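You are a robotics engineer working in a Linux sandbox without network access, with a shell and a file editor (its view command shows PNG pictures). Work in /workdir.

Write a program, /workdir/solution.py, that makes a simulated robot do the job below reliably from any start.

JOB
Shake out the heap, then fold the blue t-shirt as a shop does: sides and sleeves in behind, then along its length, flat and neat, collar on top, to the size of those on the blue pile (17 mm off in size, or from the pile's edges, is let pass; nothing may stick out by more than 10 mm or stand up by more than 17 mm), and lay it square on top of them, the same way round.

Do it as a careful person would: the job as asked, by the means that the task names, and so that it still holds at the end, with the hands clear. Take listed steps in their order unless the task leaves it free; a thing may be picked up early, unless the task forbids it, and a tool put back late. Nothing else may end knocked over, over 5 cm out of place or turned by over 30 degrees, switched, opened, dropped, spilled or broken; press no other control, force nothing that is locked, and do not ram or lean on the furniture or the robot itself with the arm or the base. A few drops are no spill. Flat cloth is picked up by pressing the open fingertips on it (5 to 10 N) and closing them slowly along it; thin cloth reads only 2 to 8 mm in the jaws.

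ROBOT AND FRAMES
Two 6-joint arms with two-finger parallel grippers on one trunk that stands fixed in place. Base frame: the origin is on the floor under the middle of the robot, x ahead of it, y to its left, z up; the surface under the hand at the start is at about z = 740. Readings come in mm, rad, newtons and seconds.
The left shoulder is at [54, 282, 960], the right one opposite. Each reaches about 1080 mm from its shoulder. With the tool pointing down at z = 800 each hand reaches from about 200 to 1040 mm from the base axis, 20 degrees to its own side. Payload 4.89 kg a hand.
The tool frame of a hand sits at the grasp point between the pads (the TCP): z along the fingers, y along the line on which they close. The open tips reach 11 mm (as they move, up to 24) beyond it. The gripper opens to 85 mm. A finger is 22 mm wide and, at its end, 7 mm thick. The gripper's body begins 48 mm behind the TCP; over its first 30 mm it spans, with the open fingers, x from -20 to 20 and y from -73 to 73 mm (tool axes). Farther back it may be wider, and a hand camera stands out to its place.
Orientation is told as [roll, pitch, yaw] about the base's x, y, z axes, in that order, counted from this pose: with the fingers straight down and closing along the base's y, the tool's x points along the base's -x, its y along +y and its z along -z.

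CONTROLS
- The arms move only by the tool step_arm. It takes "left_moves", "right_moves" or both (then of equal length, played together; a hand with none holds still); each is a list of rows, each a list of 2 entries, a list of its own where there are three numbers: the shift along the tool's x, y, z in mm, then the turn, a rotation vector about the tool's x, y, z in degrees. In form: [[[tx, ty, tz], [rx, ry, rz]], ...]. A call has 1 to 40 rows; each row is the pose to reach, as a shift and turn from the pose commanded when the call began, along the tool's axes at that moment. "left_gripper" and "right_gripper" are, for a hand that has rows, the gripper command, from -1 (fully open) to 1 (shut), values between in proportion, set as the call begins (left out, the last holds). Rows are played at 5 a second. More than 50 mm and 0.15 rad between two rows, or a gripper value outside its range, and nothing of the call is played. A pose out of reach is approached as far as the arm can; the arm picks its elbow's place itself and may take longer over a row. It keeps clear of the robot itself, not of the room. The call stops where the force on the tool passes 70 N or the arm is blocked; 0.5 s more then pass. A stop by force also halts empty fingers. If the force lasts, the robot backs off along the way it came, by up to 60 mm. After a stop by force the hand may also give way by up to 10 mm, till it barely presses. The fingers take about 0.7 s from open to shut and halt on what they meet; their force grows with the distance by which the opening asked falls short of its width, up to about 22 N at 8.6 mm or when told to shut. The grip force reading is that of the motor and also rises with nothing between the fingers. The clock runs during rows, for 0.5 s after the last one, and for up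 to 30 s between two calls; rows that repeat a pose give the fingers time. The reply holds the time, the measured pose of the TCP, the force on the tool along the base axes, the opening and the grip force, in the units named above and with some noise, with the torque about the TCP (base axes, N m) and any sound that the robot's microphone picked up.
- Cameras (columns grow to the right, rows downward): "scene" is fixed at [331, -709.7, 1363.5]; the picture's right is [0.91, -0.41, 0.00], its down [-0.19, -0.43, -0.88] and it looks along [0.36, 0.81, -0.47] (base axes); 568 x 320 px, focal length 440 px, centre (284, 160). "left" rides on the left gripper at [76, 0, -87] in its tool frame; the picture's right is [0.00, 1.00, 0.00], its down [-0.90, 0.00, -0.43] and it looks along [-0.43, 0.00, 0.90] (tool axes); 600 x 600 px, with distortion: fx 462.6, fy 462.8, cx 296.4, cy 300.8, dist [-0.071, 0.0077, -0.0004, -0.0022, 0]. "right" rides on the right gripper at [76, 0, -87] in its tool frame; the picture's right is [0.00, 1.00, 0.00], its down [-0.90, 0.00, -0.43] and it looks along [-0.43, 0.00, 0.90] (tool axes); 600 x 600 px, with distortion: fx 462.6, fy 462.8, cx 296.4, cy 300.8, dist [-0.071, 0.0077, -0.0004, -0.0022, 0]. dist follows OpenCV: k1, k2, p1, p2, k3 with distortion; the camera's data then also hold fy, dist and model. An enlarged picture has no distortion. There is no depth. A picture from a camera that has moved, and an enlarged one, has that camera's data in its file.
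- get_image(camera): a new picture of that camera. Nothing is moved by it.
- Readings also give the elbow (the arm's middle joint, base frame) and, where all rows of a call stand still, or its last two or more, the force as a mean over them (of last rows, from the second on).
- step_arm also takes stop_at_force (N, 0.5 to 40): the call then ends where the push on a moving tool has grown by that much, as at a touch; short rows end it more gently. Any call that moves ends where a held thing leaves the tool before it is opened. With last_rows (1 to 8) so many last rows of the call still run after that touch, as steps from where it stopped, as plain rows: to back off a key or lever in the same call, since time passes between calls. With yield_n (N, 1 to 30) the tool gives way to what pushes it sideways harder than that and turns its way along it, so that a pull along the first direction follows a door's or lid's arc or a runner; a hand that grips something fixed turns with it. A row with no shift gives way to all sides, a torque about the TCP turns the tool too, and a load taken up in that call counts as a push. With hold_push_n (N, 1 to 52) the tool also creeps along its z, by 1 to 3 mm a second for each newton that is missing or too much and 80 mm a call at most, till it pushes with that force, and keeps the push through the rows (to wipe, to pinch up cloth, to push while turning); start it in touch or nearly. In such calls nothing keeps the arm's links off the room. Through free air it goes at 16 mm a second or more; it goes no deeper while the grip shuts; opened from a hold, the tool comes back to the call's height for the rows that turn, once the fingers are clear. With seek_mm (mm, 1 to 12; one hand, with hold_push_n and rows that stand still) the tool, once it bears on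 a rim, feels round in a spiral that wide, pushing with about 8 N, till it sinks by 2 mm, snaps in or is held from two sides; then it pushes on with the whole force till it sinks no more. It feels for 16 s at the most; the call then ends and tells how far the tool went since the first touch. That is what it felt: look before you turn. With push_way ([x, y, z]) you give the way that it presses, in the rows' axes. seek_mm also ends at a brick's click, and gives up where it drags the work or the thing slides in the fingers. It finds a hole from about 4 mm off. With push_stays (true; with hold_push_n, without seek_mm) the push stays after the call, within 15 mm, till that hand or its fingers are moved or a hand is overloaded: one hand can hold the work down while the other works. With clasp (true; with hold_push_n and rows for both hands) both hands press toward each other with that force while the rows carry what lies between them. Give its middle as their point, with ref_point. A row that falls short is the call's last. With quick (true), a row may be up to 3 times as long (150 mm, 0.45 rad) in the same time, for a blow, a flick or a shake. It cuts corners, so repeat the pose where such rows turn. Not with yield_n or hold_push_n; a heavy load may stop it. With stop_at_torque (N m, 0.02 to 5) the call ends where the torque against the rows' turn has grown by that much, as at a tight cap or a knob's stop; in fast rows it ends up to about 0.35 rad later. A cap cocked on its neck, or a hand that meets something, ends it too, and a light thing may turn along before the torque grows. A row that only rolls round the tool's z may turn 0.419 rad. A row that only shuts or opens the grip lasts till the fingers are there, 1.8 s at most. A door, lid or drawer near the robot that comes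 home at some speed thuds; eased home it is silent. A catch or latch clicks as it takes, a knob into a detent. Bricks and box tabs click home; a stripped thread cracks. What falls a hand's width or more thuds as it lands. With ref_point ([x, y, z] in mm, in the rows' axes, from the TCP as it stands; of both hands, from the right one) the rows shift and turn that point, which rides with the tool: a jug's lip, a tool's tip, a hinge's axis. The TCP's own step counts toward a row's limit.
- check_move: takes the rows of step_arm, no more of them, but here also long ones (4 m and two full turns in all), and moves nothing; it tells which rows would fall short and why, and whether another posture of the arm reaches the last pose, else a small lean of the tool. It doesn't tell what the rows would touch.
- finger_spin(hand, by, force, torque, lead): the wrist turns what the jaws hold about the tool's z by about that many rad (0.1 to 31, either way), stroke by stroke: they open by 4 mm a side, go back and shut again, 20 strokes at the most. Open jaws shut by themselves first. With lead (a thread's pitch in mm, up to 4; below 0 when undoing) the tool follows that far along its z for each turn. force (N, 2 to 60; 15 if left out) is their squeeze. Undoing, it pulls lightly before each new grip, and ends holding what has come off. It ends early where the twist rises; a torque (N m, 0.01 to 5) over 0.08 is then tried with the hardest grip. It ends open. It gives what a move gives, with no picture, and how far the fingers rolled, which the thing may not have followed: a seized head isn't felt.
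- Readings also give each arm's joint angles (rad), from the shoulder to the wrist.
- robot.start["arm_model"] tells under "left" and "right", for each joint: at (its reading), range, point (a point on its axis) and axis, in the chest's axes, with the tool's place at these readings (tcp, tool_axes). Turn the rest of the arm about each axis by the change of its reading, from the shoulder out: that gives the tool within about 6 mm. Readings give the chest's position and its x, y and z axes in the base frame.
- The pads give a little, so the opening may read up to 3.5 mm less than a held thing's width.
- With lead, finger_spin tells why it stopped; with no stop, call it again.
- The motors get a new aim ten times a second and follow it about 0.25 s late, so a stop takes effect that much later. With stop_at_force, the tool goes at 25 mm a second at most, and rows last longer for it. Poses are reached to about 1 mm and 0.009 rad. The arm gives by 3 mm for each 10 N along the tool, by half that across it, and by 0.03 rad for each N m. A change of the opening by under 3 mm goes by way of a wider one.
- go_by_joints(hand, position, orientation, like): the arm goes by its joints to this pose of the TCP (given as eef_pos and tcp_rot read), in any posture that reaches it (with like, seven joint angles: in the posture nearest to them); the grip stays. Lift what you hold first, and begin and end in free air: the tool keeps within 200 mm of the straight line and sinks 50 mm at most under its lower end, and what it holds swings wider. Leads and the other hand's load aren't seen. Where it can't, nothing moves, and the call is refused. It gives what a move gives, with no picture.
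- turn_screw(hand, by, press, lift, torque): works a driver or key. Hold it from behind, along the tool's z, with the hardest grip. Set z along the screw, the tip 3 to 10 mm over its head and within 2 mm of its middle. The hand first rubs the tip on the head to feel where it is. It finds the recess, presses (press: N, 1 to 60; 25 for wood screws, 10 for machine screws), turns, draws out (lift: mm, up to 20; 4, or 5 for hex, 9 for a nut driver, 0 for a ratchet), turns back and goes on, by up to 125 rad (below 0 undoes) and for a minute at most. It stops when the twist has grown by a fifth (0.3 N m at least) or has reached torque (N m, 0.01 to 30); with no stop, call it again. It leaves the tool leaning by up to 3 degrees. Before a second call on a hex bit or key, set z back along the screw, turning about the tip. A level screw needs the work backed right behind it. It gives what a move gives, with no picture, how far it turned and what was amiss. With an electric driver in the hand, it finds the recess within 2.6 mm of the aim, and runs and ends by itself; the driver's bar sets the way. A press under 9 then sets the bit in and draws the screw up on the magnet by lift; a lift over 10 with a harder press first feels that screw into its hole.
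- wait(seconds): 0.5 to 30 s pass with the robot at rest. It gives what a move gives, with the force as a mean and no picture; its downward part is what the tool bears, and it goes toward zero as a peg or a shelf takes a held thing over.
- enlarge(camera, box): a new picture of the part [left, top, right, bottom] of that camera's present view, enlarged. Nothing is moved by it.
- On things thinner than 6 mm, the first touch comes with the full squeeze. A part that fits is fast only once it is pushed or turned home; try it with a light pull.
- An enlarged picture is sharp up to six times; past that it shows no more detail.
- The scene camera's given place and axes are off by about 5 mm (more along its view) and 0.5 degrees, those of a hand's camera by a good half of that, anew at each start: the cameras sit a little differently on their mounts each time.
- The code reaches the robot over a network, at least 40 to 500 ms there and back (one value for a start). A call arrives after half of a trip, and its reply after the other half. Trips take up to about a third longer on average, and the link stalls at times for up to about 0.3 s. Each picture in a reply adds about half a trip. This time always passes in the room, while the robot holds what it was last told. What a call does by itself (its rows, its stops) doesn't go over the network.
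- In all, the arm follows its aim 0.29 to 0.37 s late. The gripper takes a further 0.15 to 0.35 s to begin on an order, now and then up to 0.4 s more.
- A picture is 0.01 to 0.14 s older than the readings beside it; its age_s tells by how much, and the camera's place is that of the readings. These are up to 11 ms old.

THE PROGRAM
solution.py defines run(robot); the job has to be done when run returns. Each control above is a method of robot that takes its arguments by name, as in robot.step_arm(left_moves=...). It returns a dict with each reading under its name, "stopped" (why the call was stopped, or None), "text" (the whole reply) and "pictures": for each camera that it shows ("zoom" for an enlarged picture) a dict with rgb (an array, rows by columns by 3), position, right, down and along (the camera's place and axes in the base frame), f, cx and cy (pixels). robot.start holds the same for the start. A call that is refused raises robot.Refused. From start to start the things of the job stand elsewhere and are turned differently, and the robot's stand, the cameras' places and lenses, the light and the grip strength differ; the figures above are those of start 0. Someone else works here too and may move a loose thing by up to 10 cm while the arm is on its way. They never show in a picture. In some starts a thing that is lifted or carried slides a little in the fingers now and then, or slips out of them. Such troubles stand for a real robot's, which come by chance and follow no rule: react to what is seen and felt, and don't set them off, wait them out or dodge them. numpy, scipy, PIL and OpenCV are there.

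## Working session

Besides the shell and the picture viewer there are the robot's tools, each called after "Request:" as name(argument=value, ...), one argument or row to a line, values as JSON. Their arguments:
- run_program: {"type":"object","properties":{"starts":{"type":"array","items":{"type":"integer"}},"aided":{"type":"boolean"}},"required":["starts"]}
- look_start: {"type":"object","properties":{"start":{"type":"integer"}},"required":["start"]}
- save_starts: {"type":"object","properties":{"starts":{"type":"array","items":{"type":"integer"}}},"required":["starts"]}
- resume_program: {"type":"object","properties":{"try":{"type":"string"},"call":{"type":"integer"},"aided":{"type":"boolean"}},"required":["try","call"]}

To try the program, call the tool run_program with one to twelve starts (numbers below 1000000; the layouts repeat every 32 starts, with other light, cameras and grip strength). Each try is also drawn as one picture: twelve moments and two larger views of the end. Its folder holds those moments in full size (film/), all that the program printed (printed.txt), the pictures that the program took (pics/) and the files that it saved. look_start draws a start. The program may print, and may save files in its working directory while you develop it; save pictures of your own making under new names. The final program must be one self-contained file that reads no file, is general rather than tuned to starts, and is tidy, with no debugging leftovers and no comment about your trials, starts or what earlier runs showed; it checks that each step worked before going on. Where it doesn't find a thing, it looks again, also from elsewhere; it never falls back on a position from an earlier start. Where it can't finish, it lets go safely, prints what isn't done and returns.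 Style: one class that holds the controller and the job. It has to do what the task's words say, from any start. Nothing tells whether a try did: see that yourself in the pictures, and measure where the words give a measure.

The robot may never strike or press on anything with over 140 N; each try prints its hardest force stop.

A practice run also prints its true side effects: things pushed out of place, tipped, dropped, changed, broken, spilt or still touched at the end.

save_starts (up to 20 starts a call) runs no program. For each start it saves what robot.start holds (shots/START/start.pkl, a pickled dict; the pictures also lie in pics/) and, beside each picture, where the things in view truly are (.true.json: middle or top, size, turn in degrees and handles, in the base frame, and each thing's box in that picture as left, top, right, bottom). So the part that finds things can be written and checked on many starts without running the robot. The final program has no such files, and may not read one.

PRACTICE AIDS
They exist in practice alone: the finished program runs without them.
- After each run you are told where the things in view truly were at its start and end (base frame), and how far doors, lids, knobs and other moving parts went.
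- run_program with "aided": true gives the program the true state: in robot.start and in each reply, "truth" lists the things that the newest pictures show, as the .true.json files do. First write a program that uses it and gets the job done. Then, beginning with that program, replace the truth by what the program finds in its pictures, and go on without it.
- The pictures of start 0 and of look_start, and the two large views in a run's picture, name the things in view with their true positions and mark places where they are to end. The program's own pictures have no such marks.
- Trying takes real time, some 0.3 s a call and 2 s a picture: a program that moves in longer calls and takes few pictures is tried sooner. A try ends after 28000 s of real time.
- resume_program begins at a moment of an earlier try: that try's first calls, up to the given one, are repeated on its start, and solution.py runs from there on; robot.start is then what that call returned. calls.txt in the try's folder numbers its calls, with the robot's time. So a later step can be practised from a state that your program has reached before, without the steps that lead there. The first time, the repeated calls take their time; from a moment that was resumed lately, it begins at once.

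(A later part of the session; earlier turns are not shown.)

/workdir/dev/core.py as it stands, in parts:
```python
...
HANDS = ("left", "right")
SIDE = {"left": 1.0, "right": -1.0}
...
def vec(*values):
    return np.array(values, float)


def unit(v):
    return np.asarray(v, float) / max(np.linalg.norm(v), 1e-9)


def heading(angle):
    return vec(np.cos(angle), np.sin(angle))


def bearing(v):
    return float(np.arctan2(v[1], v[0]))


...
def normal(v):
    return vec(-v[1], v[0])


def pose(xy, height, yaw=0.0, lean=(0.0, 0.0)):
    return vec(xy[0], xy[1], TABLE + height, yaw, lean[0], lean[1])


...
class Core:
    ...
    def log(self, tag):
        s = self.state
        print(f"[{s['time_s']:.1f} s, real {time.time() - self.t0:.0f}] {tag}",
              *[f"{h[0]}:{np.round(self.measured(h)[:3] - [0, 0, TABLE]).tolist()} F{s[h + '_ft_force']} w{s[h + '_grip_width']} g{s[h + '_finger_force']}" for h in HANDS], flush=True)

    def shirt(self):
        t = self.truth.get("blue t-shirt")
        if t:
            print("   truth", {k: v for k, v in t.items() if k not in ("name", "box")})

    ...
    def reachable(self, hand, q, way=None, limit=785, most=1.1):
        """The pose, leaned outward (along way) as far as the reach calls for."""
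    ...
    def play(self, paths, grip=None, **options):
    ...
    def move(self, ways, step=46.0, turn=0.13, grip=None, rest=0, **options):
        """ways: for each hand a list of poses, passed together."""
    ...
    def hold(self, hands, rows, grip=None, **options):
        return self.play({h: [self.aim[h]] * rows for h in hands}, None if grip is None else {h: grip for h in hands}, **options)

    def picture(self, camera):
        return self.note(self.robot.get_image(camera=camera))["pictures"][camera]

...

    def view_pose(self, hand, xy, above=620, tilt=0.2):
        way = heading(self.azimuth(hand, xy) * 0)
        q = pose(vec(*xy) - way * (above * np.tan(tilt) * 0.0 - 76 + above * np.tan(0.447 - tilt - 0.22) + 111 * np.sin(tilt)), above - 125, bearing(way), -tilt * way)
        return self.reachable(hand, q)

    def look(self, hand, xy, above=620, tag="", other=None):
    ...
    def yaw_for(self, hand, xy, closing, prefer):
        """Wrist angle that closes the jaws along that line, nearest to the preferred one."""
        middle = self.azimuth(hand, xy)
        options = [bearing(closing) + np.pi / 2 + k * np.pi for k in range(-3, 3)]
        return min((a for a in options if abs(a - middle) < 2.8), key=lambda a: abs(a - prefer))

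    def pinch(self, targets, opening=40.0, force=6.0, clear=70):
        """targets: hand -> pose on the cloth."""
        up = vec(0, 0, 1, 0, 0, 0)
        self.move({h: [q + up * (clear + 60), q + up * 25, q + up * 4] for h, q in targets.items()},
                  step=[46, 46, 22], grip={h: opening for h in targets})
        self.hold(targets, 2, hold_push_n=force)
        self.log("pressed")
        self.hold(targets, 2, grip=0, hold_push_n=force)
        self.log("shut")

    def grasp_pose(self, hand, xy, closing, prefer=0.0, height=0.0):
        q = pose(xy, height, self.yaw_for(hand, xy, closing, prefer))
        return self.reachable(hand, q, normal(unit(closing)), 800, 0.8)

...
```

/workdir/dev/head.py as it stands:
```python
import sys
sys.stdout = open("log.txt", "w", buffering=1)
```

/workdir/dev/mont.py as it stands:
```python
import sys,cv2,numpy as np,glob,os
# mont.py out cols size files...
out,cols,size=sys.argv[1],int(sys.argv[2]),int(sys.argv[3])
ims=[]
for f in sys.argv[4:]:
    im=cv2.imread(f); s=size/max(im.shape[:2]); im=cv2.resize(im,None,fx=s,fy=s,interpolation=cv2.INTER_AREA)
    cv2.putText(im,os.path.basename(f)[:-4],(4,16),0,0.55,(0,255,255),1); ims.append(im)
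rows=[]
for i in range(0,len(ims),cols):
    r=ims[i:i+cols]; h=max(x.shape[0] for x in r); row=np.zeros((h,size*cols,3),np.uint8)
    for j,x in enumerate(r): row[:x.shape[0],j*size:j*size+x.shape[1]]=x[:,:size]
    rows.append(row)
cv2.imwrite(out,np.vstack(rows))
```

View /workdir/view/a.png

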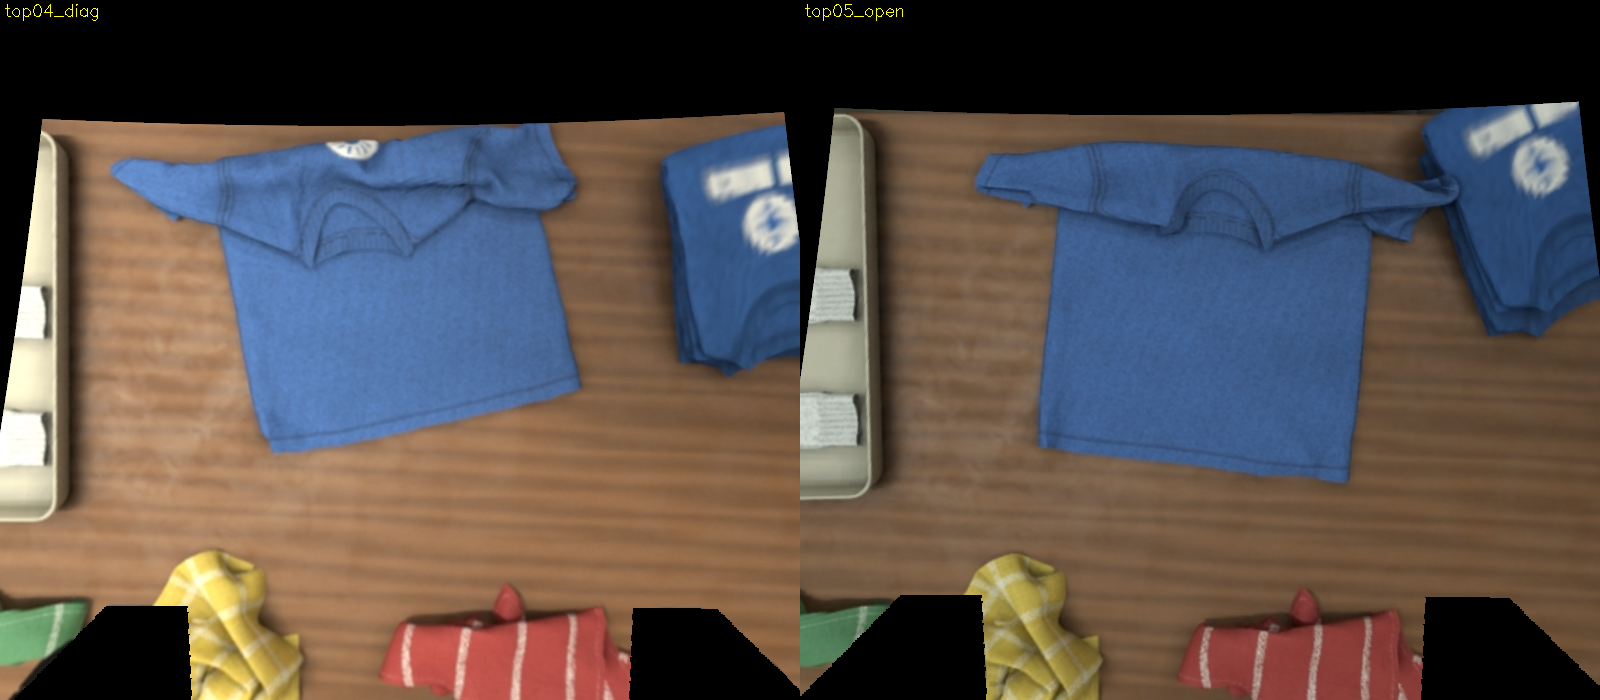

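```bash
cd /workdir; python3 - <<'E'
s=open('dev/core.py').read()
s=s.replace("self.hold(targets, 2, grip=0, hold_push_n=force)","self.hold(targets, 1, grip=0, hold_push_n=force)")
s=s.replace("def view_pose(self, hand, xy, above=620, tilt=0.2):","def view_pose(self, hand, xy, above=620, tilt=0.25):")
s=s.replace("q = pose(vec(*xy) - way * (above * np.tan(tilt) * 0.0 - 76 + above * np.tan(0.447 - tilt - 0.22) + 111 * np.sin(tilt)), above - 125, bearing(way), -tilt * way)",
"q = pose(vec(*xy) + way * (46 - above * np.tan(0.447 - tilt - 0.14)), above - 125, bearing(way), -tilt * way)")
open('dev/core.py','w').write(s)
E
cat > dev/e4.py <<'E'
UP=vec(0,0,1,0,0,0)
class Exp(Core):
    def run(self):
        self.c=vec(500,-50)
        self.lpark=pose((430,500),400)
        a,b=vec(542,173),vec(603,-131)
        u=unit(a-b); w=-normal(u)*np.sign(normal(u)[0])
        T={'left':self.grasp_pose('left',a-u*14+w*6,w,-1.5),'right':self.grasp_pose('right',b+u*14+w*6,w,1.5)}
        self.pinch(T,opening=36)
        self.picture('left');self.picture('right')
        def both(x,half,z): return {h:self.reachable(h,pose((x,self.c[1]+SIDE[h]*half),z,-SIDE[h]*np.pi/2)) for h in HANDS}
        W=[both(450,136,200),both(330,136,470)]
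        self.move({h:[w[h] for w in W] for h in HANDS},grip={h:0 for h in HANDS}); self.log('up')
        hi,lo=both(330,138,490),both(330,138,430)
        self.play({h:[lo[h],hi[h],lo[h],hi[h],hi[h]] for h in HANDS},quick=True); self.log('shaken'); self.picture('scene'); self.shirt()
        W=[both(280,140,420),both(400,140,250),both(620,140,40),both(705,140,8)]
        self.move({h:[w[h] for w in W] for h in HANDS}); self.log('down')
        self.hold(HANDS,1,grip=36)
        self.move({h:[self.aim[h]+UP*80+vec(20,0,0,0,0,0)] for h in HANDS}); self.log('laid')
        self.look('right',self.c,tag='flat',other=self.lpark)
        self.log('end')
def run(robot):
    Exp(robot).run()
E
cat dev/head.py dev/core.py dev/e4.py > solution.py
```

```text
(no output)
```

Request:
resume_program(
  try="runs/006_start9",
  call=46,
  aided=true,
)

```text
start 9: the program ran to its end; ended at 132 s after 13 calls; force stops 1, the hardest at 70 N; side effects: none; picture: runs/007_start9/film.png
truly, at the start (base frame, mm): blue t-shirt middle [711.0, 397.0, 768.0], its own corners (two of the hem, then the upper outer ends) [[652.0, 425.0, 742.0], [665.0, 334.0, 742.0], [690.0, 302.0, 741.0], [682.0, 485.0, 741.0]], the middle of its top edge [806.0, 360.0, 742.0], 20% lying open; threaded spindle middle [394.0, 650.0, 796.0], turned 90.0 degrees; press crank middle [484.0, 626.0, 765.0], turned -90.0 degrees; brass press cap middle [574.0, 625.0, 757.0], turned 90.0 degrees; steel piston middle [659.0, 630.0, 755.0], turned 90.0 degrees; three-legged press stand middle [588.0, 775.0, 787.0], turned -90.0 degrees; wide-holed die middle [394.0, 729.0, 763.0], turned 90.0 degrees; folded blue t-shirt middle [419.0, 328.0, 771.0], turned -80.0 degrees; folded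 blue t-shirt middle [430.0, 340.0, 750.0], turned -83.0 degrees; wooden die board middle [394.0, 775.0, 758.0], turned -90.0 degrees; red tea towel middle [809.0, 108.0, 760.0], its own corners [[735.0, 98.0, 741.0], [830.0, -5.0, 741.0], [864.0, 175.0, 767.0], [818.0, 254.0, 741.0]], 19% lying open; leaflet middle [833.0, 775.0, 873.0], turned -90.0 degrees; yellow napkin middle [802.0, -177.0, 760.0], its own corners [[786.0, -108.0, 741.0], [845.0, -205.0, 741.0], [843.0, -266.0, 741.0], [718.0, -153.0, 741.0]], 23% lying open
truly, at the end (base frame, mm): blue t-shirt middle [499.0, -65.0, 745.0], its own corners (two of the hem, then the upper outer ends) [[717.0, 104.0, 742.0], [714.0, -206.0, 751.0], [420.0, -235.0, 747.0], [402.0, 153.0, 750.0]], the middle of its top edge [305.0, -77.0, 745.0], 92% lying open; threaded spindle middle [394.0, 650.0, 796.0], turned 90.0 degrees; folded blue t-shirt middle [404.0, 347.0, 771.0], turned -77.0 degrees; press crank middle [484.0, 626.0, 765.0], turned -90.0 degrees; folded blue t-shirt middle [420.0, 354.0, 750.0], turned -82.0 degrees
```

```bash
cd /workdir; d=$(ls -d runs/* | tail -1); echo $d; cut -c1-420 $d/log.txt; python3 dev/mont.py view/a.png 2 800 $d/top*.png $(ls $d/pics/*.png | tail -4 | head -3)
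```

```text
runs/007_start9
[112.4 s, real 13] pressed l:[536.0, 158.0, 3.0] F[-0.4, 0.0, 0.8] w36.3 g0.0 r:[594.0, -120.0, 1.0] F[0.4, 0.2, 3.2] w36.1 g0.5
[114.4 s, real 26] shut l:[536.0, 158.0, 2.0] F[-1.3, 0.6, 6.8] w3.0 g38.2 r:[594.0, -120.0, 2.0] F[-1.2, 1.0, 7.6] w2.4 g37.9
[118.3 s, real 54] up l:[328.0, 86.0, 469.0] F[-1.4, -0.3, -1.0] w3.0 g37.9 r:[329.0, -183.0, 466.0] F[0.2, -0.1, -0.4] w2.4 g38.1
[120.1 s, real 64] shaken l:[329.0, 87.0, 488.0] F[0.5, -0.2, -0.1] w3.0 g37.4 r:[329.0, -187.0, 488.0] F[0.4, -0.6, -1.1] w2.4 g37.5
   truth {'centre': [327.0, -63.0, 1017.0], 'corners': [[290.0, -242.0, 884.0], [356.0, -224.0, 934.0], [368.0, 133.0, 899.0], [309.0, 105.0, 883.0]], 'top_z': 1247.0, 'own_corners': [[329.0, 101.0, 1228.0], [330.0, -200.0, 1237.0], [347.0, -215.0, 898.0], [359.0, 124.0, 900.0]], 'lies_open': 0.15, 'neck': [333.0, -74.0, 821.0]}
[124.4 s, real 89] down l:[704.0, 90.0, 6.0] F[-0.3, 0.2, -0.1] w3.0 g37.5 r:[703.0, -189.0, 4.0] F[-0.2, -0.1, 0.7] w2.4 g37.5
[127.2 s, real 106] laid l:[723.0, 91.0, 85.0] F[-0.8, -0.7, 0.8] w36.5 g0.1 r:[726.0, -191.0, 86.0] F[-0.3, -0.1, 0.0] w36.2 g0.2
   truth {'centre': [499.0, -65.0, 745.0], 'corners': [[365.0, -255.0, 755.0], [708.0, -214.0, 754.0], [717.0, 104.0, 742.0], [402.0, 166.0, 748.0]], 'top_z': 777.0, 'own_corners': [[717.0, 104.0, 742.0], [714.0, -206.0, 751.0], [420.0, -235.0, 747.0], [402.0, 153.0, 750.0]], 'lies_open': 0.92, 'neck': [305.0, -77.0, 745.0]}
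[131.2 s, real 111] end l:[432.0, 500.0, 396.0] F[0.0, -0.5, 0.4] w85.0 g0.0 r:[509.0, -48.0, 494.0] F[-0.4, -0.7, 0.8] w85.2 g0.0
```

View /workdir/view/a.png

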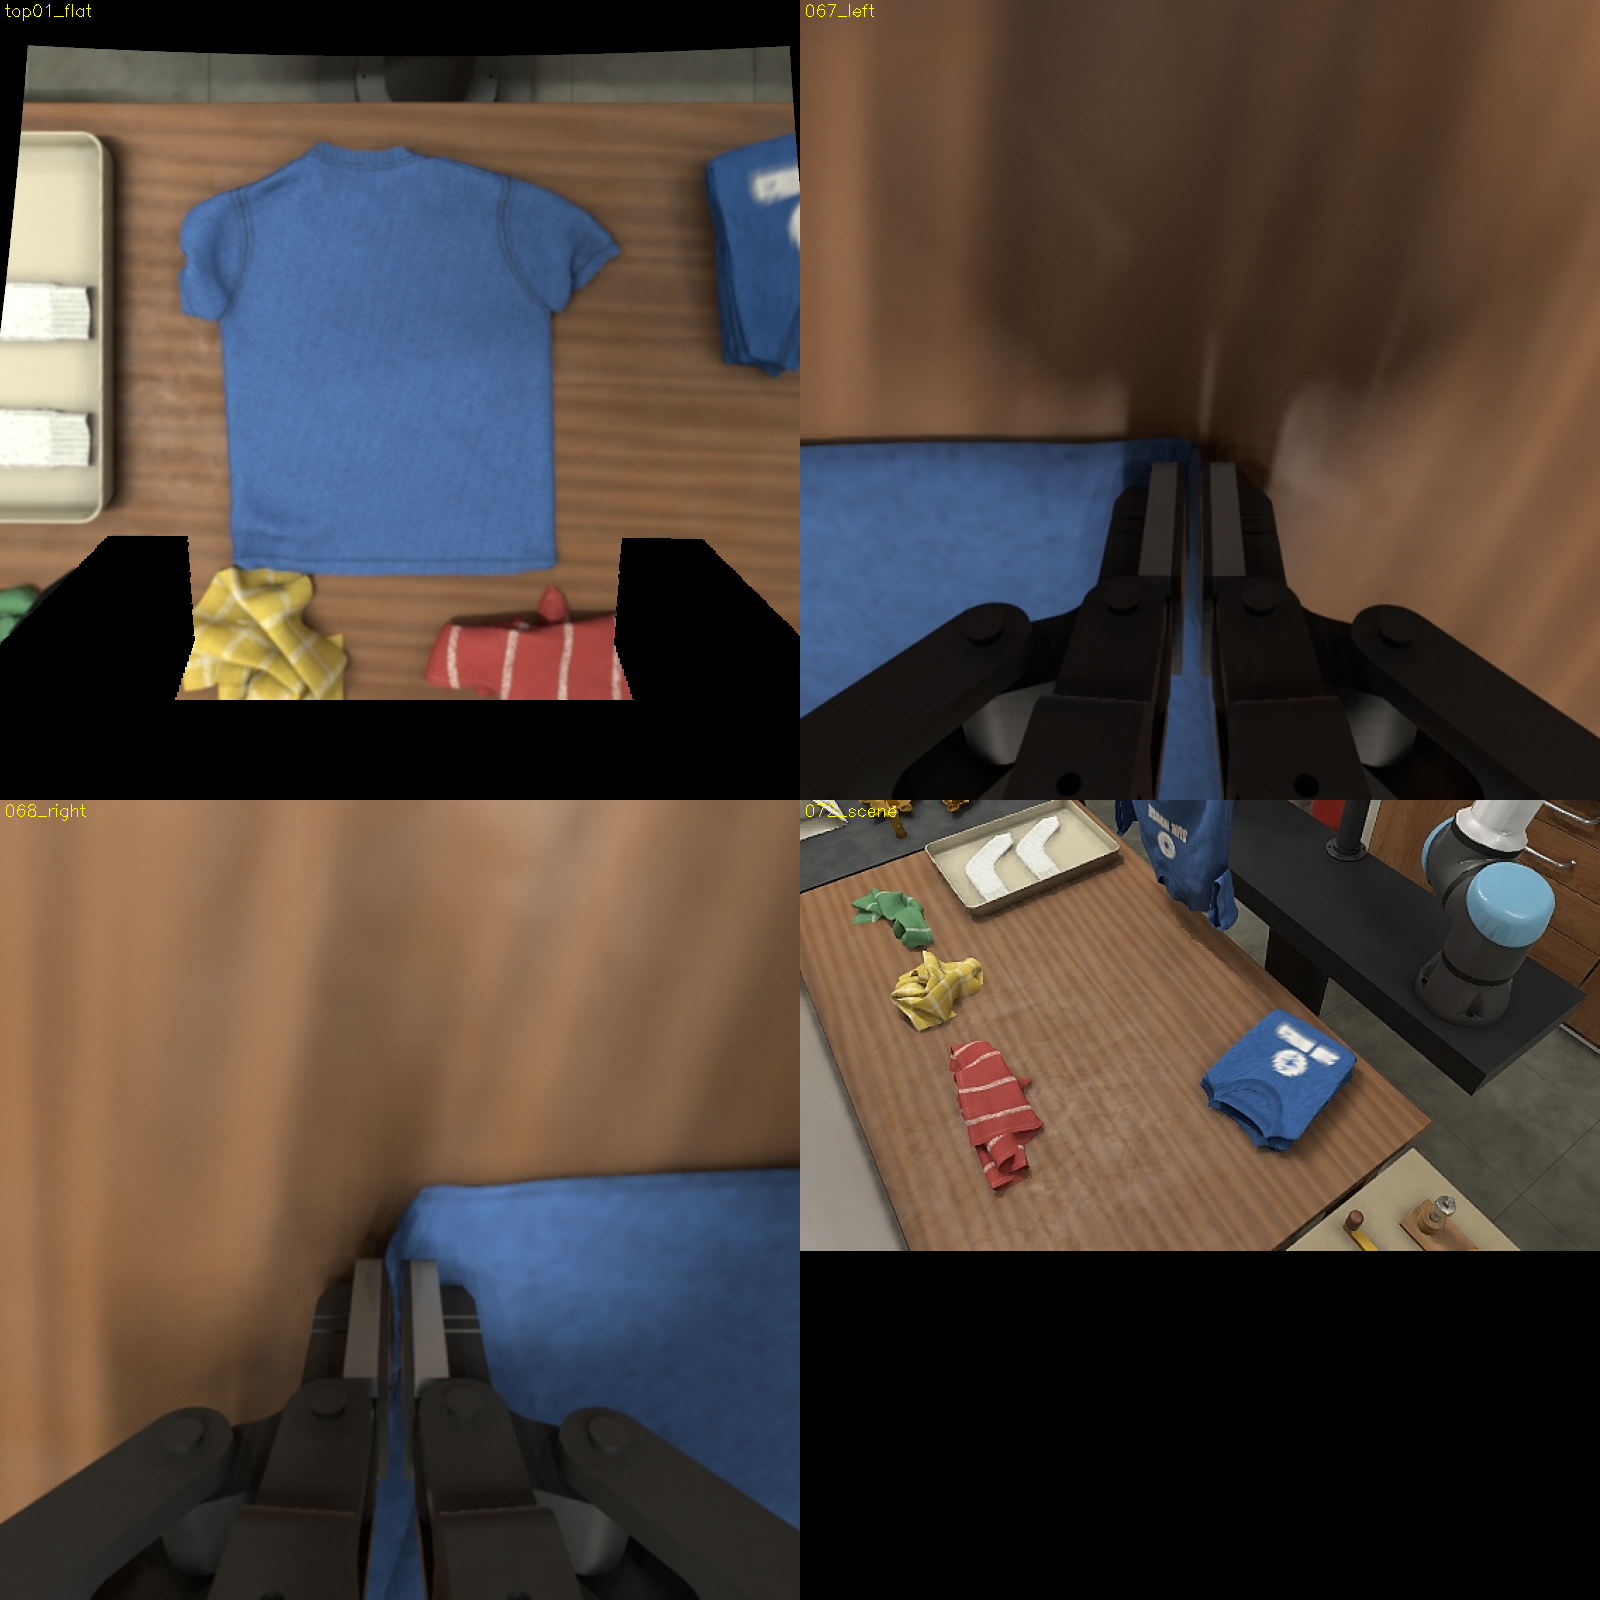

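```bash
cd /workdir; cat > dev/ex.py <<'E'
UP=vec(0,0,1,0,0,0)
class Ex(Core):
    def fold(self,moves,opening=36,end=12,apex=0.7,force=6,heights=None):
        """moves: hand->(from,to,prefer)"""
        T={h:self.grasp_pose(h,a,b-a,pr,(heights or {}).get(h,0)) for h,(a,b,pr) in moves.items()}
        self.pinch(T,opening=opening,force=force)
        W={}
        for h,(a,b,pr) in moves.items():
            d=np.linalg.norm(b-a)/2
            W[h]=[self.reachable(h,pose(a+(b-a)*t,z*d*apex+e*end,T[h][3])) for t,z,e in((0.12,0.5,0.2),(0.4,1,0.3),(0.6,1,0.5),(0.88,0.45,1),(1,0,1))]
        self.move(W,step=30,grip={h:0 for h in W},rest=1); self.log('over')
        self.hold(W,1,grip=30)
        self.move({h:[self.aim[h]+vec(*unit(b-a)*15,5,0,0,0),self.aim[h]+vec(*unit(b-a)*20,90,0,0,0)] for h,(a,b,pr) in moves.items()})
E
cat > dev/e5.py <<'E'
class Exp(Ex):
    def run(self):
        self.c=vec(500,-50)
        self.lpark=pose((430,500),400)
        self.fold({'right':(vec(400,155),vec(408,-118),0)})
        self.look('right',self.c,tag='sleeve',other=self.lpark)
        k=vec(*self.truth['blue t-shirt']['own_corners'][0][:2])
        self.fold({'right':(k+vec(-12,-3),vec(702,-50),0)})
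        self.look('right',self.c,tag='hem',other=self.lpark)
        self.move({'right':[pose((650,-300),300)]})
        self.fold({'left':(vec(415,-258),vec(410,-38),0),'right':(vec(698,-208),vec(700,-60),np.pi-0.5)},end=16)
        self.move({'left':[self.lpark],'right':[pose((650,-200),300)]})
        self.look('right',self.c,tag='two',other=self.lpark)
        self.log('end')
def run(robot):
    Exp(robot).run()
E
cat dev/head.py dev/core.py dev/ex.py dev/e5.py > solution.py; tail -2 runs/007_start9/calls.txt
```

```text
58 131.2 s step_arm
59 131.4 s get_image
```

Request:
resume_program(
  try="runs/007_start9",
  call=59,
  aided=true,
)

```text
start 9: the program ran to its end; ended at 187 s after 26 calls; force stops 0; side effects: none; picture: runs/008_start9/film.png
truly, at the start (base frame, mm): blue t-shirt middle [711.0, 397.0, 768.0], its own corners (two of the hem, then the upper outer ends) [[652.0, 425.0, 742.0], [665.0, 334.0, 742.0], [690.0, 302.0, 741.0], [682.0, 485.0, 741.0]], the middle of its top edge [806.0, 360.0, 742.0], 20% lying open; threaded spindle middle [394.0, 650.0, 796.0], turned 90.0 degrees; press crank middle [484.0, 626.0, 765.0], turned -90.0 degrees; brass press cap middle [574.0, 625.0, 757.0], turned 90.0 degrees; steel piston middle [659.0, 630.0, 755.0], turned 90.0 degrees; three-legged press stand middle [588.0, 775.0, 787.0], turned -90.0 degrees; wide-holed die middle [394.0, 729.0, 763.0], turned 90.0 degrees; folded blue t-shirt middle [419.0, 328.0, 771.0], turned -80.0 degrees; folded blue t-shirt middle [430.0, 340.0, 750.0], turned -83.0 degrees; wooden die board middle [394.0, 775.0, 758.0], turned -90.0 degrees; red tea towel middle [809.0, 108.0, 760.0], its own corners [[735.0, 98.0, 741.0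], [830.0, -5.0, 741.0], [864.0, 175.0, 767.0], [818.0, 254.0, 741.0]], 19% lying open; leaflet middle [833.0, 775.0, 873.0], turned -90.0 degrees; yellow napkin middle [802.0, -177.0, 760.0], its own corners [[786.0, -108.0, 741.0], [845.0, -205.0, 741.0], [843.0, -266.0, 741.0], [718.0, -153.0, 741.0]], 23% lying open
truly, at the end (base frame, mm): blue t-shirt middle [502.0, -63.0, 749.0], its own corners (two of the hem, then the upper outer ends) [[721.0, -36.0, 766.0], [719.0, -47.0, 758.0], [421.0, -59.0, 759.0], [409.0, -117.0, 755.0]], the middle of its top edge [304.0, -81.0, 742.0], 43% lying open; threaded spindle middle [394.0, 650.0, 796.0], turned 90.0 degrees; folded blue t-shirt middle [404.0, 347.0, 771.0], turned -77.0 degrees; press crank middle [484.0, 626.0, 765.0], turned -90.0 degrees; folded blue t-shirt middle [420.0, 354.0, 750.0], turned -82.0 degrees
```

```bash
cd /workdir; d=$(ls -d runs/* | tail -1); echo $d; cut -c1-420 $d/log.txt; tail -1 $d/calls.txt; python3 dev/mont.py view/a.png 3 660 $d/top*.png
```

```text
runs/008_start9
[136.3 s, real 12] pressed l:[432.0, 500.0, 396.0] F[0.3, 0.0, 0.3] w85.2 g0.1 r:[403.0, 152.0, 1.0] F[-0.8, -0.6, 4.4] w36.3 g0.4
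[137.9 s, real 21] shut l:[432.0, 500.0, 396.0] F[-0.7, 0.0, 0.5] w85.2 g0.0 r:[404.0, 152.0, 2.0] F[-0.2, -1.5, 7.6] w2.3 g37.4
[141.5 s, real 45] over l:[432.0, 500.0, 396.0] F[0.7, -0.1, -0.4] w85.2 g0.0 r:[409.0, -117.0, 11.0] F[-1.1, 0.2, 1.4] w2.3 g37.9
   truth {'centre': [499.0, -98.0, 746.0], 'corners': [[310.0, 7.0, 750.0], [364.0, -255.0, 753.0], [716.0, -207.0, 742.0], [721.0, 31.0, 751.0]], 'top_z': 776.0, 'own_corners': [[725.0, -27.0, 760.0], [714.0, -206.0, 751.0], [420.0, -235.0, 747.0], [406.0, -121.0, 757.0]], 'lies_open': 0.7, 'neck': [302.0, -78.0, 742.0]}
[152.8 s, real 77] pressed l:[427.0, 500.0, 401.0] F[-0.8, 0.3, -0.2] w85.2 g0.1 r:[713.0, -30.0, 3.0] F[-1.4, -0.4, 5.7] w36.2 g0.2
[155.2 s, real 92] shut l:[427.0, 500.0, 401.0] F[0.1, -0.3, -0.1] w85.2 g0.1 r:[714.0, -29.0, 4.0] F[0.8, 1.9, 6.0] w2.5 g28.7
[157.2 s, real 103] over l:[428.0, 500.0, 401.0] F[0.1, 0.0, 1.0] w85.2 g0.1 r:[700.0, -51.0, 9.0] F[0.2, 0.0, 0.7] w2.5 g27.9
   truth {'centre': [499.0, -100.0, 746.0], 'corners': [[310.0, 6.0, 750.0], [363.0, -256.0, 752.0], [719.0, -206.0, 742.0], [724.0, -2.0, 751.0]], 'top_z': 776.0, 'own_corners': [[709.0, -54.0, 764.0], [716.0, -206.0, 751.0], [420.0, -235.0, 747.0], [408.0, -121.0, 757.0]], 'lies_open': 0.69, 'neck': [302.0, -78.0, 742.0]}
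[172.4 s, real 132] pressed l:[412.0, -259.0, 4.0] F[0.2, 1.3, 2.7] w36.6 g0.2 r:[697.0, -210.0, 1.0] F[-0.8, -0.1, 7.5] w36.8 g0.8
[174.2 s, real 143] shut l:[412.0, -259.0, 4.0] F[0.5, 1.2, 5.5] w3.5 g37.4 r:[697.0, -209.0, 2.0] F[0.5, 1.5, 5.8] w2.6 g38.3
[177.7 s, real 168] over l:[410.0, -36.0, 14.0] F[0.4, -0.9, 2.5] w3.5 g37.9 r:[700.0, -60.0, 12.0] F[-0.5, -1.2, 0.7] w2.6 g38.1
   truth {'centre': [502.0, -63.0, 749.0], 'corners': [[312.0, 2.0, 750.0], [294.0, -136.0, 742.0], [728.0, -130.0, 753.0], [726.0, 12.0, 751.0]], 'top_z': 787.0, 'own_corners': [[721.0, -36.0, 766.0], [719.0, -47.0, 758.0], [421.0, -59.0, 759.0], [409.0, -117.0, 755.0]], 'lies_open': 0.43, 'neck': [304.0, -81.0, 742.0]}
[186.5 s, real 197] end l:[433.0, 498.0, 401.0] F[0.2, -0.5, 0.2] w85.3 g0.1 r:[513.0, -50.0, 492.0] F[0.4, -0.1, 0.8] w85.1 g0.1
85 186.6 s get_image
```

View /workdir/view/a.png

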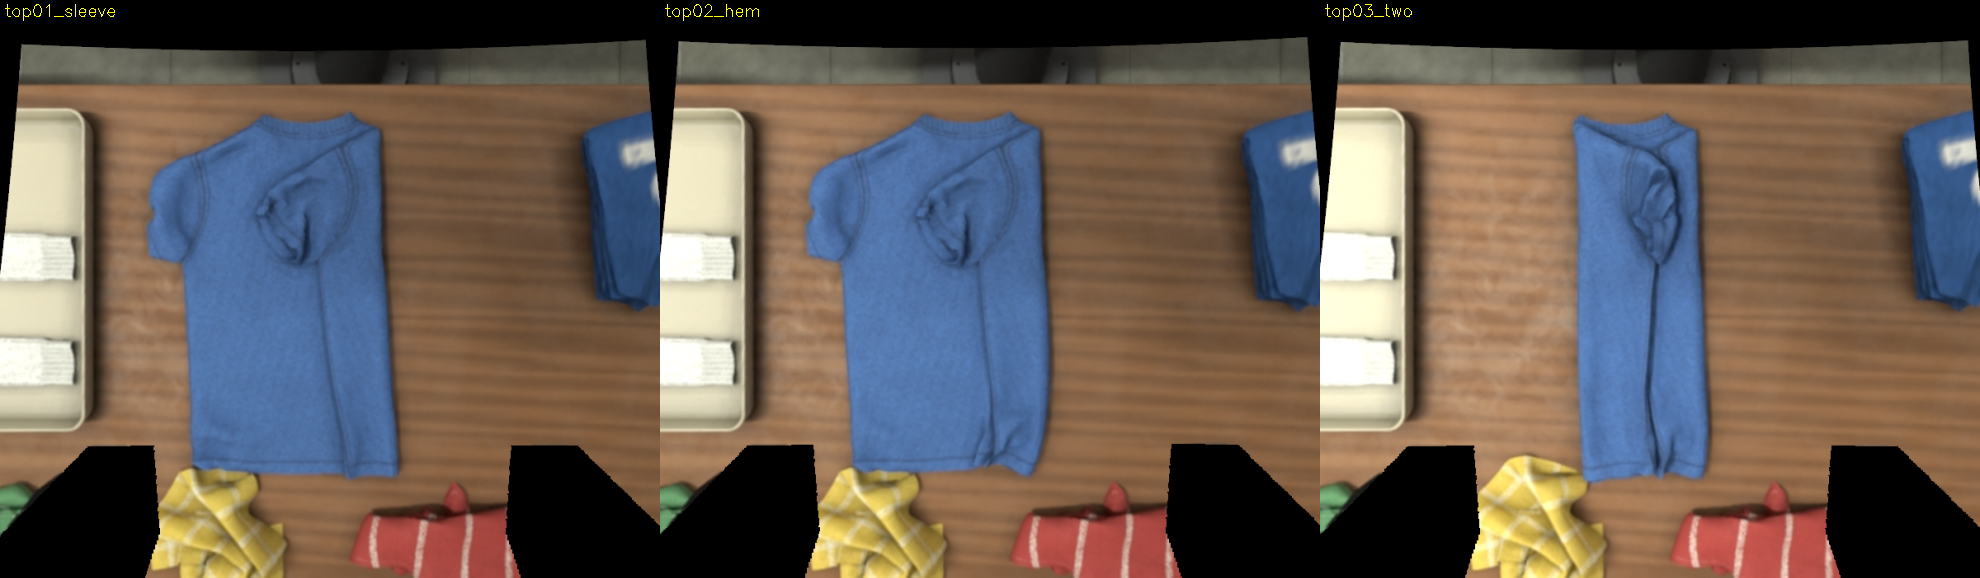

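```bash
cd /workdir; python3 - <<'E'
import cv2,numpy as np
a=cv2.imread('runs/007_start9/top01_flat.png'); b=cv2.imread('runs/008_start9/top01_sleeve.png'); c=cv2.imread('runs/008_start9/top03_two.png')
z=lambda im,x,y: cv2.resize(cv2.convertScaleAbs(im[y:y+200,x:x+200],alpha=1.4),None,fx=2.4,fy=2.4,interpolation=cv2.INTER_CUBIC)
cv2.imwrite('view/a.png',np.hstack([z(a,140,150),z(a,460,150),z(b,290,150),z(c,290,150)]))
E
```

```text
(no output)
```

View /workdir/view/a.png

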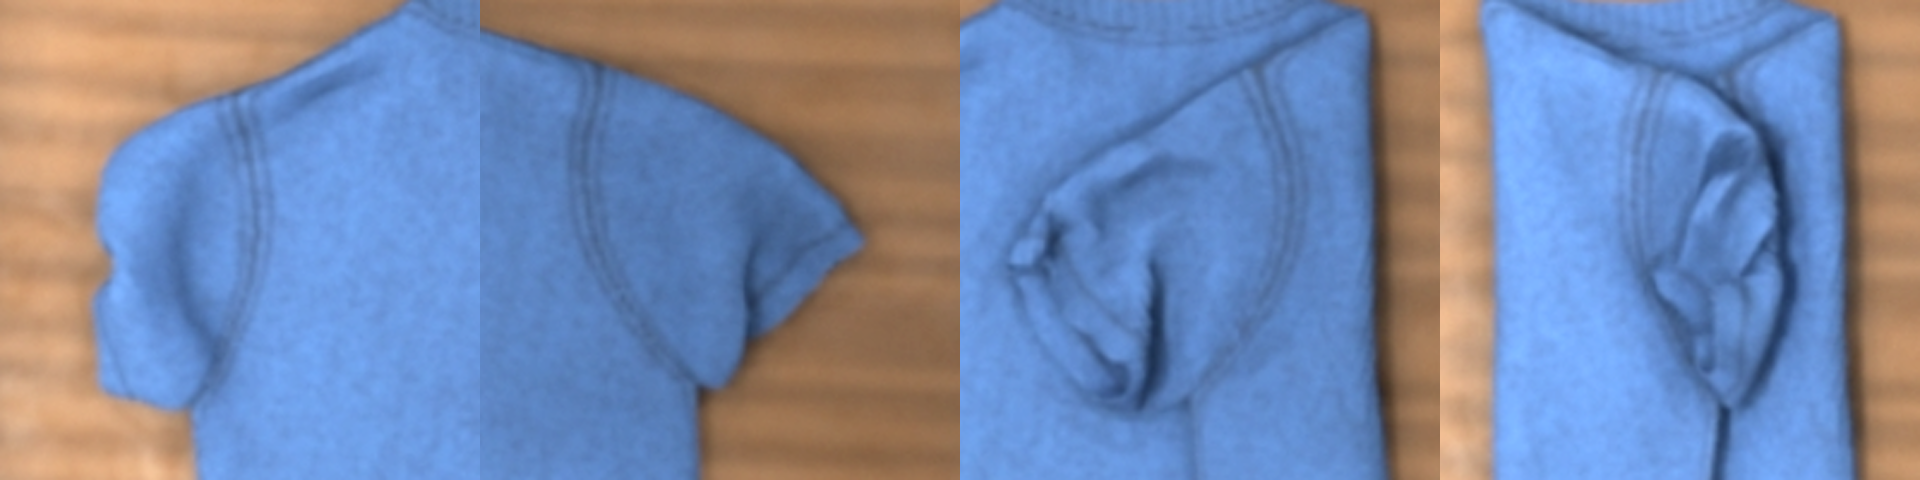

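```bash
cd /workdir; cat > dev/e6.py <<'E'
class Exp(Ex):
    def run(self):
        self.c=vec(500,-50)
        self.lpark=pose((430,500),400)
        self.move({'right':[pose((400,-250),300)]})
        T={'left':self.grasp_pose('left',vec(335,58),vec(1,-0.3),-1.5),'right':self.grasp_pose('right',vec(341,-205),vec(1,0.4),1.5)}
        self.pinch(T,opening=32)
        def both(x,half,z): return {h:self.reachable(h,pose((x,self.c[1]-20+SIDE[h]*half),z,T[h][3])) for h in HANDS}
        W=[both(450,128,200),both(640,128,440)]
        self.move({h:[w[h] for w in W] for h in HANDS},grip={h:0 for h in HANDS}); self.log('up')
        hi,lo=both(640,130,480),both(640,130,400)
        self.play({h:[lo[h],hi[h],lo[h],hi[h],hi[h]] for h in HANDS},quick=True); self.log('shaken'); self.picture('scene'); self.shirt()
        W=[both(680,131,385),both(570,131,230),both(400,131,50),both(315,131,8)]
        self.move({h:[w[h] for w in W[:2]] for h in HANDS}); self.picture('scene'); self.shirt()
        self.move({h:[w[h] for w in W[2:]] for h in HANDS}); self.log('down')
        self.hold(HANDS,1,grip=32)
        self.move({h:[self.aim[h]+UP*80+vec(-20,0,0,0,0,0)] for h in HANDS}); self.log('laid')
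        self.look('right',self.c,tag='flat',other=self.lpark)
        self.look('right',(400,-70),430,tag='near',other=self.lpark)
        self.log('end')
def run(robot):
    Exp(robot).run()
E
cat dev/head.py dev/core.py dev/ex.py dev/e6.py > solution.py
cat > dev/last.sh <<'E'
cd /workdir; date; d=$(ls -d runs/* | tail -1); echo $d; sed -e "s/'corners': \[\[[^']*\]\], //" $d/log.txt | cut -c1-300; tail -1 $d/calls.txt
E
```

```text
(no output)
```

Request:
resume_program(
  try="runs/007_start9",
  call=59,
  aided=true,
)

```text
start 9: the program ran to its end; ended at 163 s after 16 calls; force stops 0; side effects: none; picture: runs/009_start9/film.png
truly, at the start (base frame, mm): blue t-shirt middle [711.0, 397.0, 768.0], its own corners (two of the hem, then the upper outer ends) [[652.0, 425.0, 742.0], [665.0, 334.0, 742.0], [690.0, 302.0, 741.0], [682.0, 485.0, 741.0]], the middle of its top edge [806.0, 360.0, 742.0], 20% lying open; threaded spindle middle [394.0, 650.0, 796.0], turned 90.0 degrees; press crank middle [484.0, 626.0, 765.0], turned -90.0 degrees; brass press cap middle [574.0, 625.0, 757.0], turned 90.0 degrees; steel piston middle [659.0, 630.0, 755.0], turned 90.0 degrees; three-legged press stand middle [588.0, 775.0, 787.0], turned -90.0 degrees; wide-holed die middle [394.0, 729.0, 763.0], turned 90.0 degrees; folded blue t-shirt middle [419.0, 328.0, 771.0], turned -80.0 degrees; folded blue t-shirt middle [430.0, 340.0, 750.0], turned -83.0 degrees; wooden die board middle [394.0, 775.0, 758.0], turned -90.0 degrees; red tea towel middle [809.0, 108.0, 760.0], its own corners [[735.0, 98.0, 741.0], [830.0, -5.0, 741.0], [864.0, 175.0, 767.0], [818.0, 254.0, 741.0]], 19% lying open; leaflet middle [833.0, 775.0, 873.0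], turned -90.0 degrees; yellow napkin middle [802.0, -177.0, 760.0], its own corners [[786.0, -108.0, 741.0], [845.0, -205.0, 741.0], [843.0, -266.0, 741.0], [718.0, -153.0, 741.0]], 23% lying open
truly, at the end (base frame, mm): blue t-shirt middle [472.0, -64.0, 745.0], its own corners (two of the hem, then the upper outer ends) [[699.0, 92.0, 750.0], [681.0, -204.0, 743.0], [409.0, -210.0, 752.0], [384.0, 157.0, 750.0]], the middle of its top edge [273.0, -73.0, 742.0], 90% lying open; threaded spindle middle [394.0, 650.0, 796.0], turned 90.0 degrees; folded blue t-shirt middle [404.0, 347.0, 771.0], turned -77.0 degrees; press crank middle [484.0, 626.0, 765.0], turned -90.0 degrees; folded blue t-shirt middle [420.0, 354.0, 750.0], turned -82.0 degrees; brass press cap middle [574.0, 625.0, 757.0], turned 90.0 degrees
```

```bash
. /workdir/dev/last.sh; python3 dev/mont.py view/a.png 2 800 $d/top*.png $(ls $d/pics/*scene.png | tail -2)
```

```text
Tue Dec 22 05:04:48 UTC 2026
runs/009_start9
[139.7 s, real 16] pressed l:[334.0, 58.0, 2.0] F[0.3, 0.4, 1.0] w32.4 g0.0 r:[345.0, -208.0, 1.0] F[-0.8, -0.2, 6.8] w32.9 g0.6
[141.7 s, real 33] shut l:[334.0, 58.0, 2.0] F[0.2, 0.0, 5.2] w2.0 g37.9 r:[345.0, -208.0, 2.0] F[1.0, 1.6, 5.8] w2.6 g37.8
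[144.9 s, real 54] up l:[639.0, 58.0, 435.0] F[-0.2, -0.1, 0.0] w2.0 g37.8 r:[641.0, -196.0, 433.0] F[0.3, -0.5, 0.4] w2.6 g37.7
[146.8 s, real 62] shaken l:[641.0, 60.0, 476.0] F[-0.8, -0.6, 0.1] w2.0 g37.4 r:[642.0, -200.0, 475.0] F[0.3, 0.4, -0.5] w2.6 g38.2
   truth {'centre': [643.0, -65.0, 1053.0], 'top_z': 1228.0, 'own_corners': [[695.0, 78.0, 833.0], [655.0, -212.0, 836.0], [677.0, -255.0, 1131.0], [643.0, 137.0, 1140.0]], 'lies_open': 0.17, 'neck': [601.0, -73.0, 1201.0]}
   truth {'centre': [603.0, -65.0, 834.0], 'top_z': 979.0, 'own_corners': [[725.0, 87.0, 743.0], [687.0, -198.0, 742.0], [620.0, -240.0, 882.0], [577.0, 127.0, 884.0]], 'lies_open': 0.39, 'neck': [531.0, -73.0, 957.0]}
[152.3 s, real 98] down l:[315.0, 61.0, 6.0] F[-1.0, -0.8, -0.8] w2.0 g37.9 r:[316.0, -201.0, 7.0] F[0.7, 0.3, -1.0] w2.6 g38.2
[155.1 s, real 108] laid l:[295.0, 61.0, 86.0] F[-0.8, 0.5, 0.6] w32.2 g0.1 r:[295.0, -200.0, 87.0] F[-0.1, -0.2, -0.2] w32.5 g0.1
   truth {'centre': [472.0, -64.0, 745.0], 'top_z': 766.0, 'own_corners': [[699.0, 92.0, 750.0], [681.0, -204.0, 743.0], [409.0, -210.0, 752.0], [384.0, 157.0, 750.0]], 'lies_open': 0.9, 'neck': [273.0, -73.0, 742.0]}
   truth {'centre': [472.0, -64.0, 745.0], 'top_z': 766.0, 'own_corners': [[699.0, 92.0, 750.0], [681.0, -204.0, 743.0], [409.0, -210.0, 752.0], [384.0, 157.0, 750.0]], 'lies_open': 0.9, 'neck': [273.0, -73.0, 742.0]}
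[162.2 s, real 119] end l:[430.0, 502.0, 397.0] F[-0.3, -0.3, -0.4] w85.4 g0.1 r:[422.0, -70.0, 303.0] F[-0.8, -0.3, -1.3] w84.6 g0.1
75 162.6 s get_image
```

View /workdir/view/a.png

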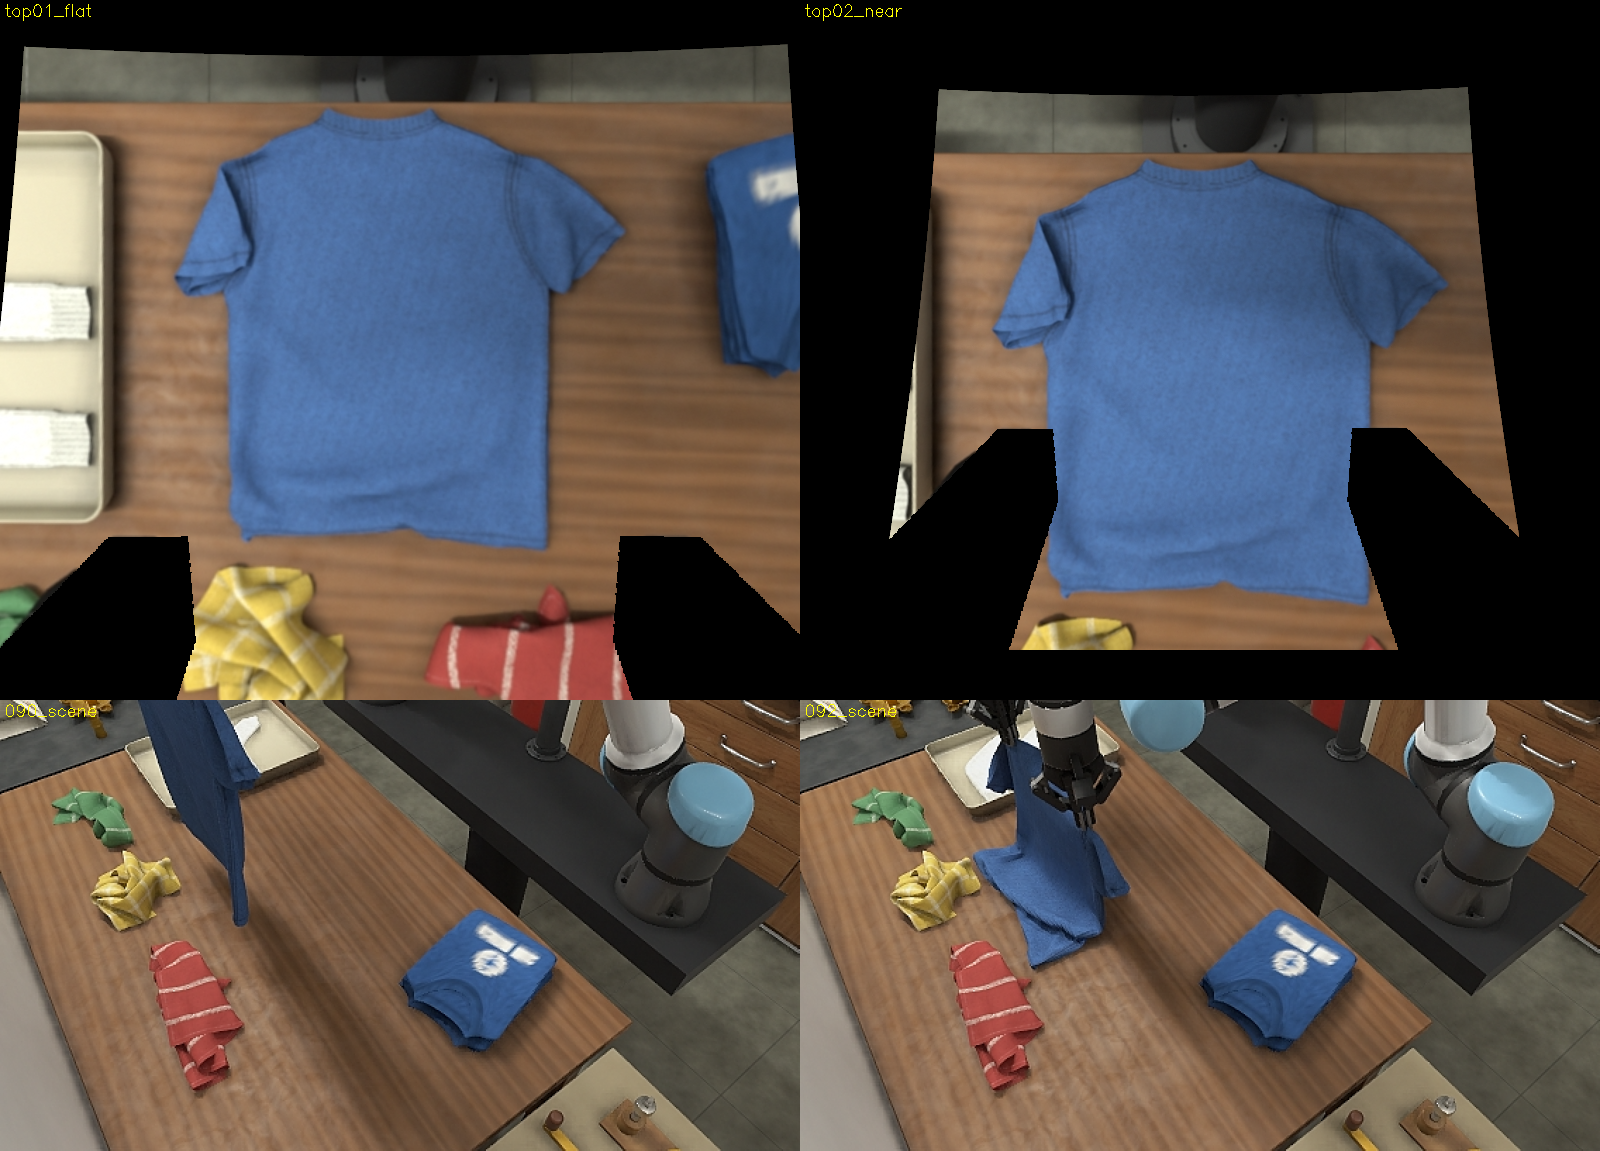

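```bash
cd /workdir; cat >> dev/ex.py <<'E'
    def side_pic(self,hand,xy,h,way,dist=260,elev=0.35):
        """camera looks along way (2D) at the point, from low"""
        lean=np.pi/2-elev-0.447
        q=pose(vec(*xy)-way*(dist-115)*np.cos(elev),h+(dist-115)*np.sin(elev)+15,bearing(way),way*lean)
        self.move({hand:[q+UP*60,q]},grip={hand:85},rest=1); self.picture(hand)
    def lift_bundle(self,hand,edge,inward,tilt=0.6,opening=40,bite=14,prefer=0):
        yaw=self.yaw_for(hand,edge,inward,prefer)
        low=(opening/2+7)*np.sin(tilt)
        q=pose(edge+inward*bite,low,yaw,inward*tilt)
        back=vec(*(-inward),0,0,0,0)
        self.move({hand:[q+UP*120+back*30,q+UP*15+back*25,q+back*20-UP*0.5,q-UP*0.5]},step=[46,46,10,10],grip={hand:opening},rest=1); self.log('at edge')
        self.picture(hand)
        self.hold([hand],1,grip=0); self.log('shut')
        self.picture(hand)
        return yaw
    def lay_bundle(self,hand,centre,way,yaw,top=41,reach=88,tilt=0.6):
        def at(s,z,t): return pose(centre+way*s,top+z,yaw,-way*t)
        self.move({hand:[at(-130,250,0)]},rest=3); self.log('over pile'); self.picture('scene'); self.shirt()
        self.move({hand:[at(-125,205,0),at(-60,150,0.2),at(10,85,0.45),at(reach-25,32,tilt),at(reach,20,tilt)]},step=25,rest=1); self.log('down'); self.picture('scene')
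        self.hold([hand],1,grip=22)
        self.move({hand:[at(reach+40,24,tilt),at(reach+60,90,tilt)]},step=[15,40])
E
cat > dev/e7.py <<'E'
class Exp(Ex):
    def run(self):
        self.c=vec(500,-50)
        self.lpark=pose((430,500),400)
        self.fold({'right':(vec(718,-45),vec(322,-66),np.pi/2)},end=26)
        self.look('right',(420,-60),430,tag='half',other=self.lpark)
        self.picture('scene')
        self.move({'left':[pose((380,150),300,-1.0)],'right':[pose((430,-450),350)]})
        edge=vec(303,-68)
        yaw=self.lift_bundle('left',edge,vec(1,0.04),prefer=-1.5)
        self.move({'left':[pose(edge+[50,0],90,yaw,(0.3,0)),pose(edge+[150,0],230,yaw),pose(edge+[150,0],300,yaw)]},step=35,grip={'left':0})
        way=heading(np.radians(13))
        self.lay_bundle('left',vec(404,347),way,yaw+np.radians(11))
        self.look('left',(410,347),400,tag='pile')
        self.picture('scene')
        self.side_pic('left',(404,347),50,heading(-1.4))
        self.shirt()
        self.log('end')
def run(robot):
    Exp(robot).run()
E
cat dev/head.py dev/core.py dev/ex.py dev/e7.py > solution.py
```

```text
(no output)
```

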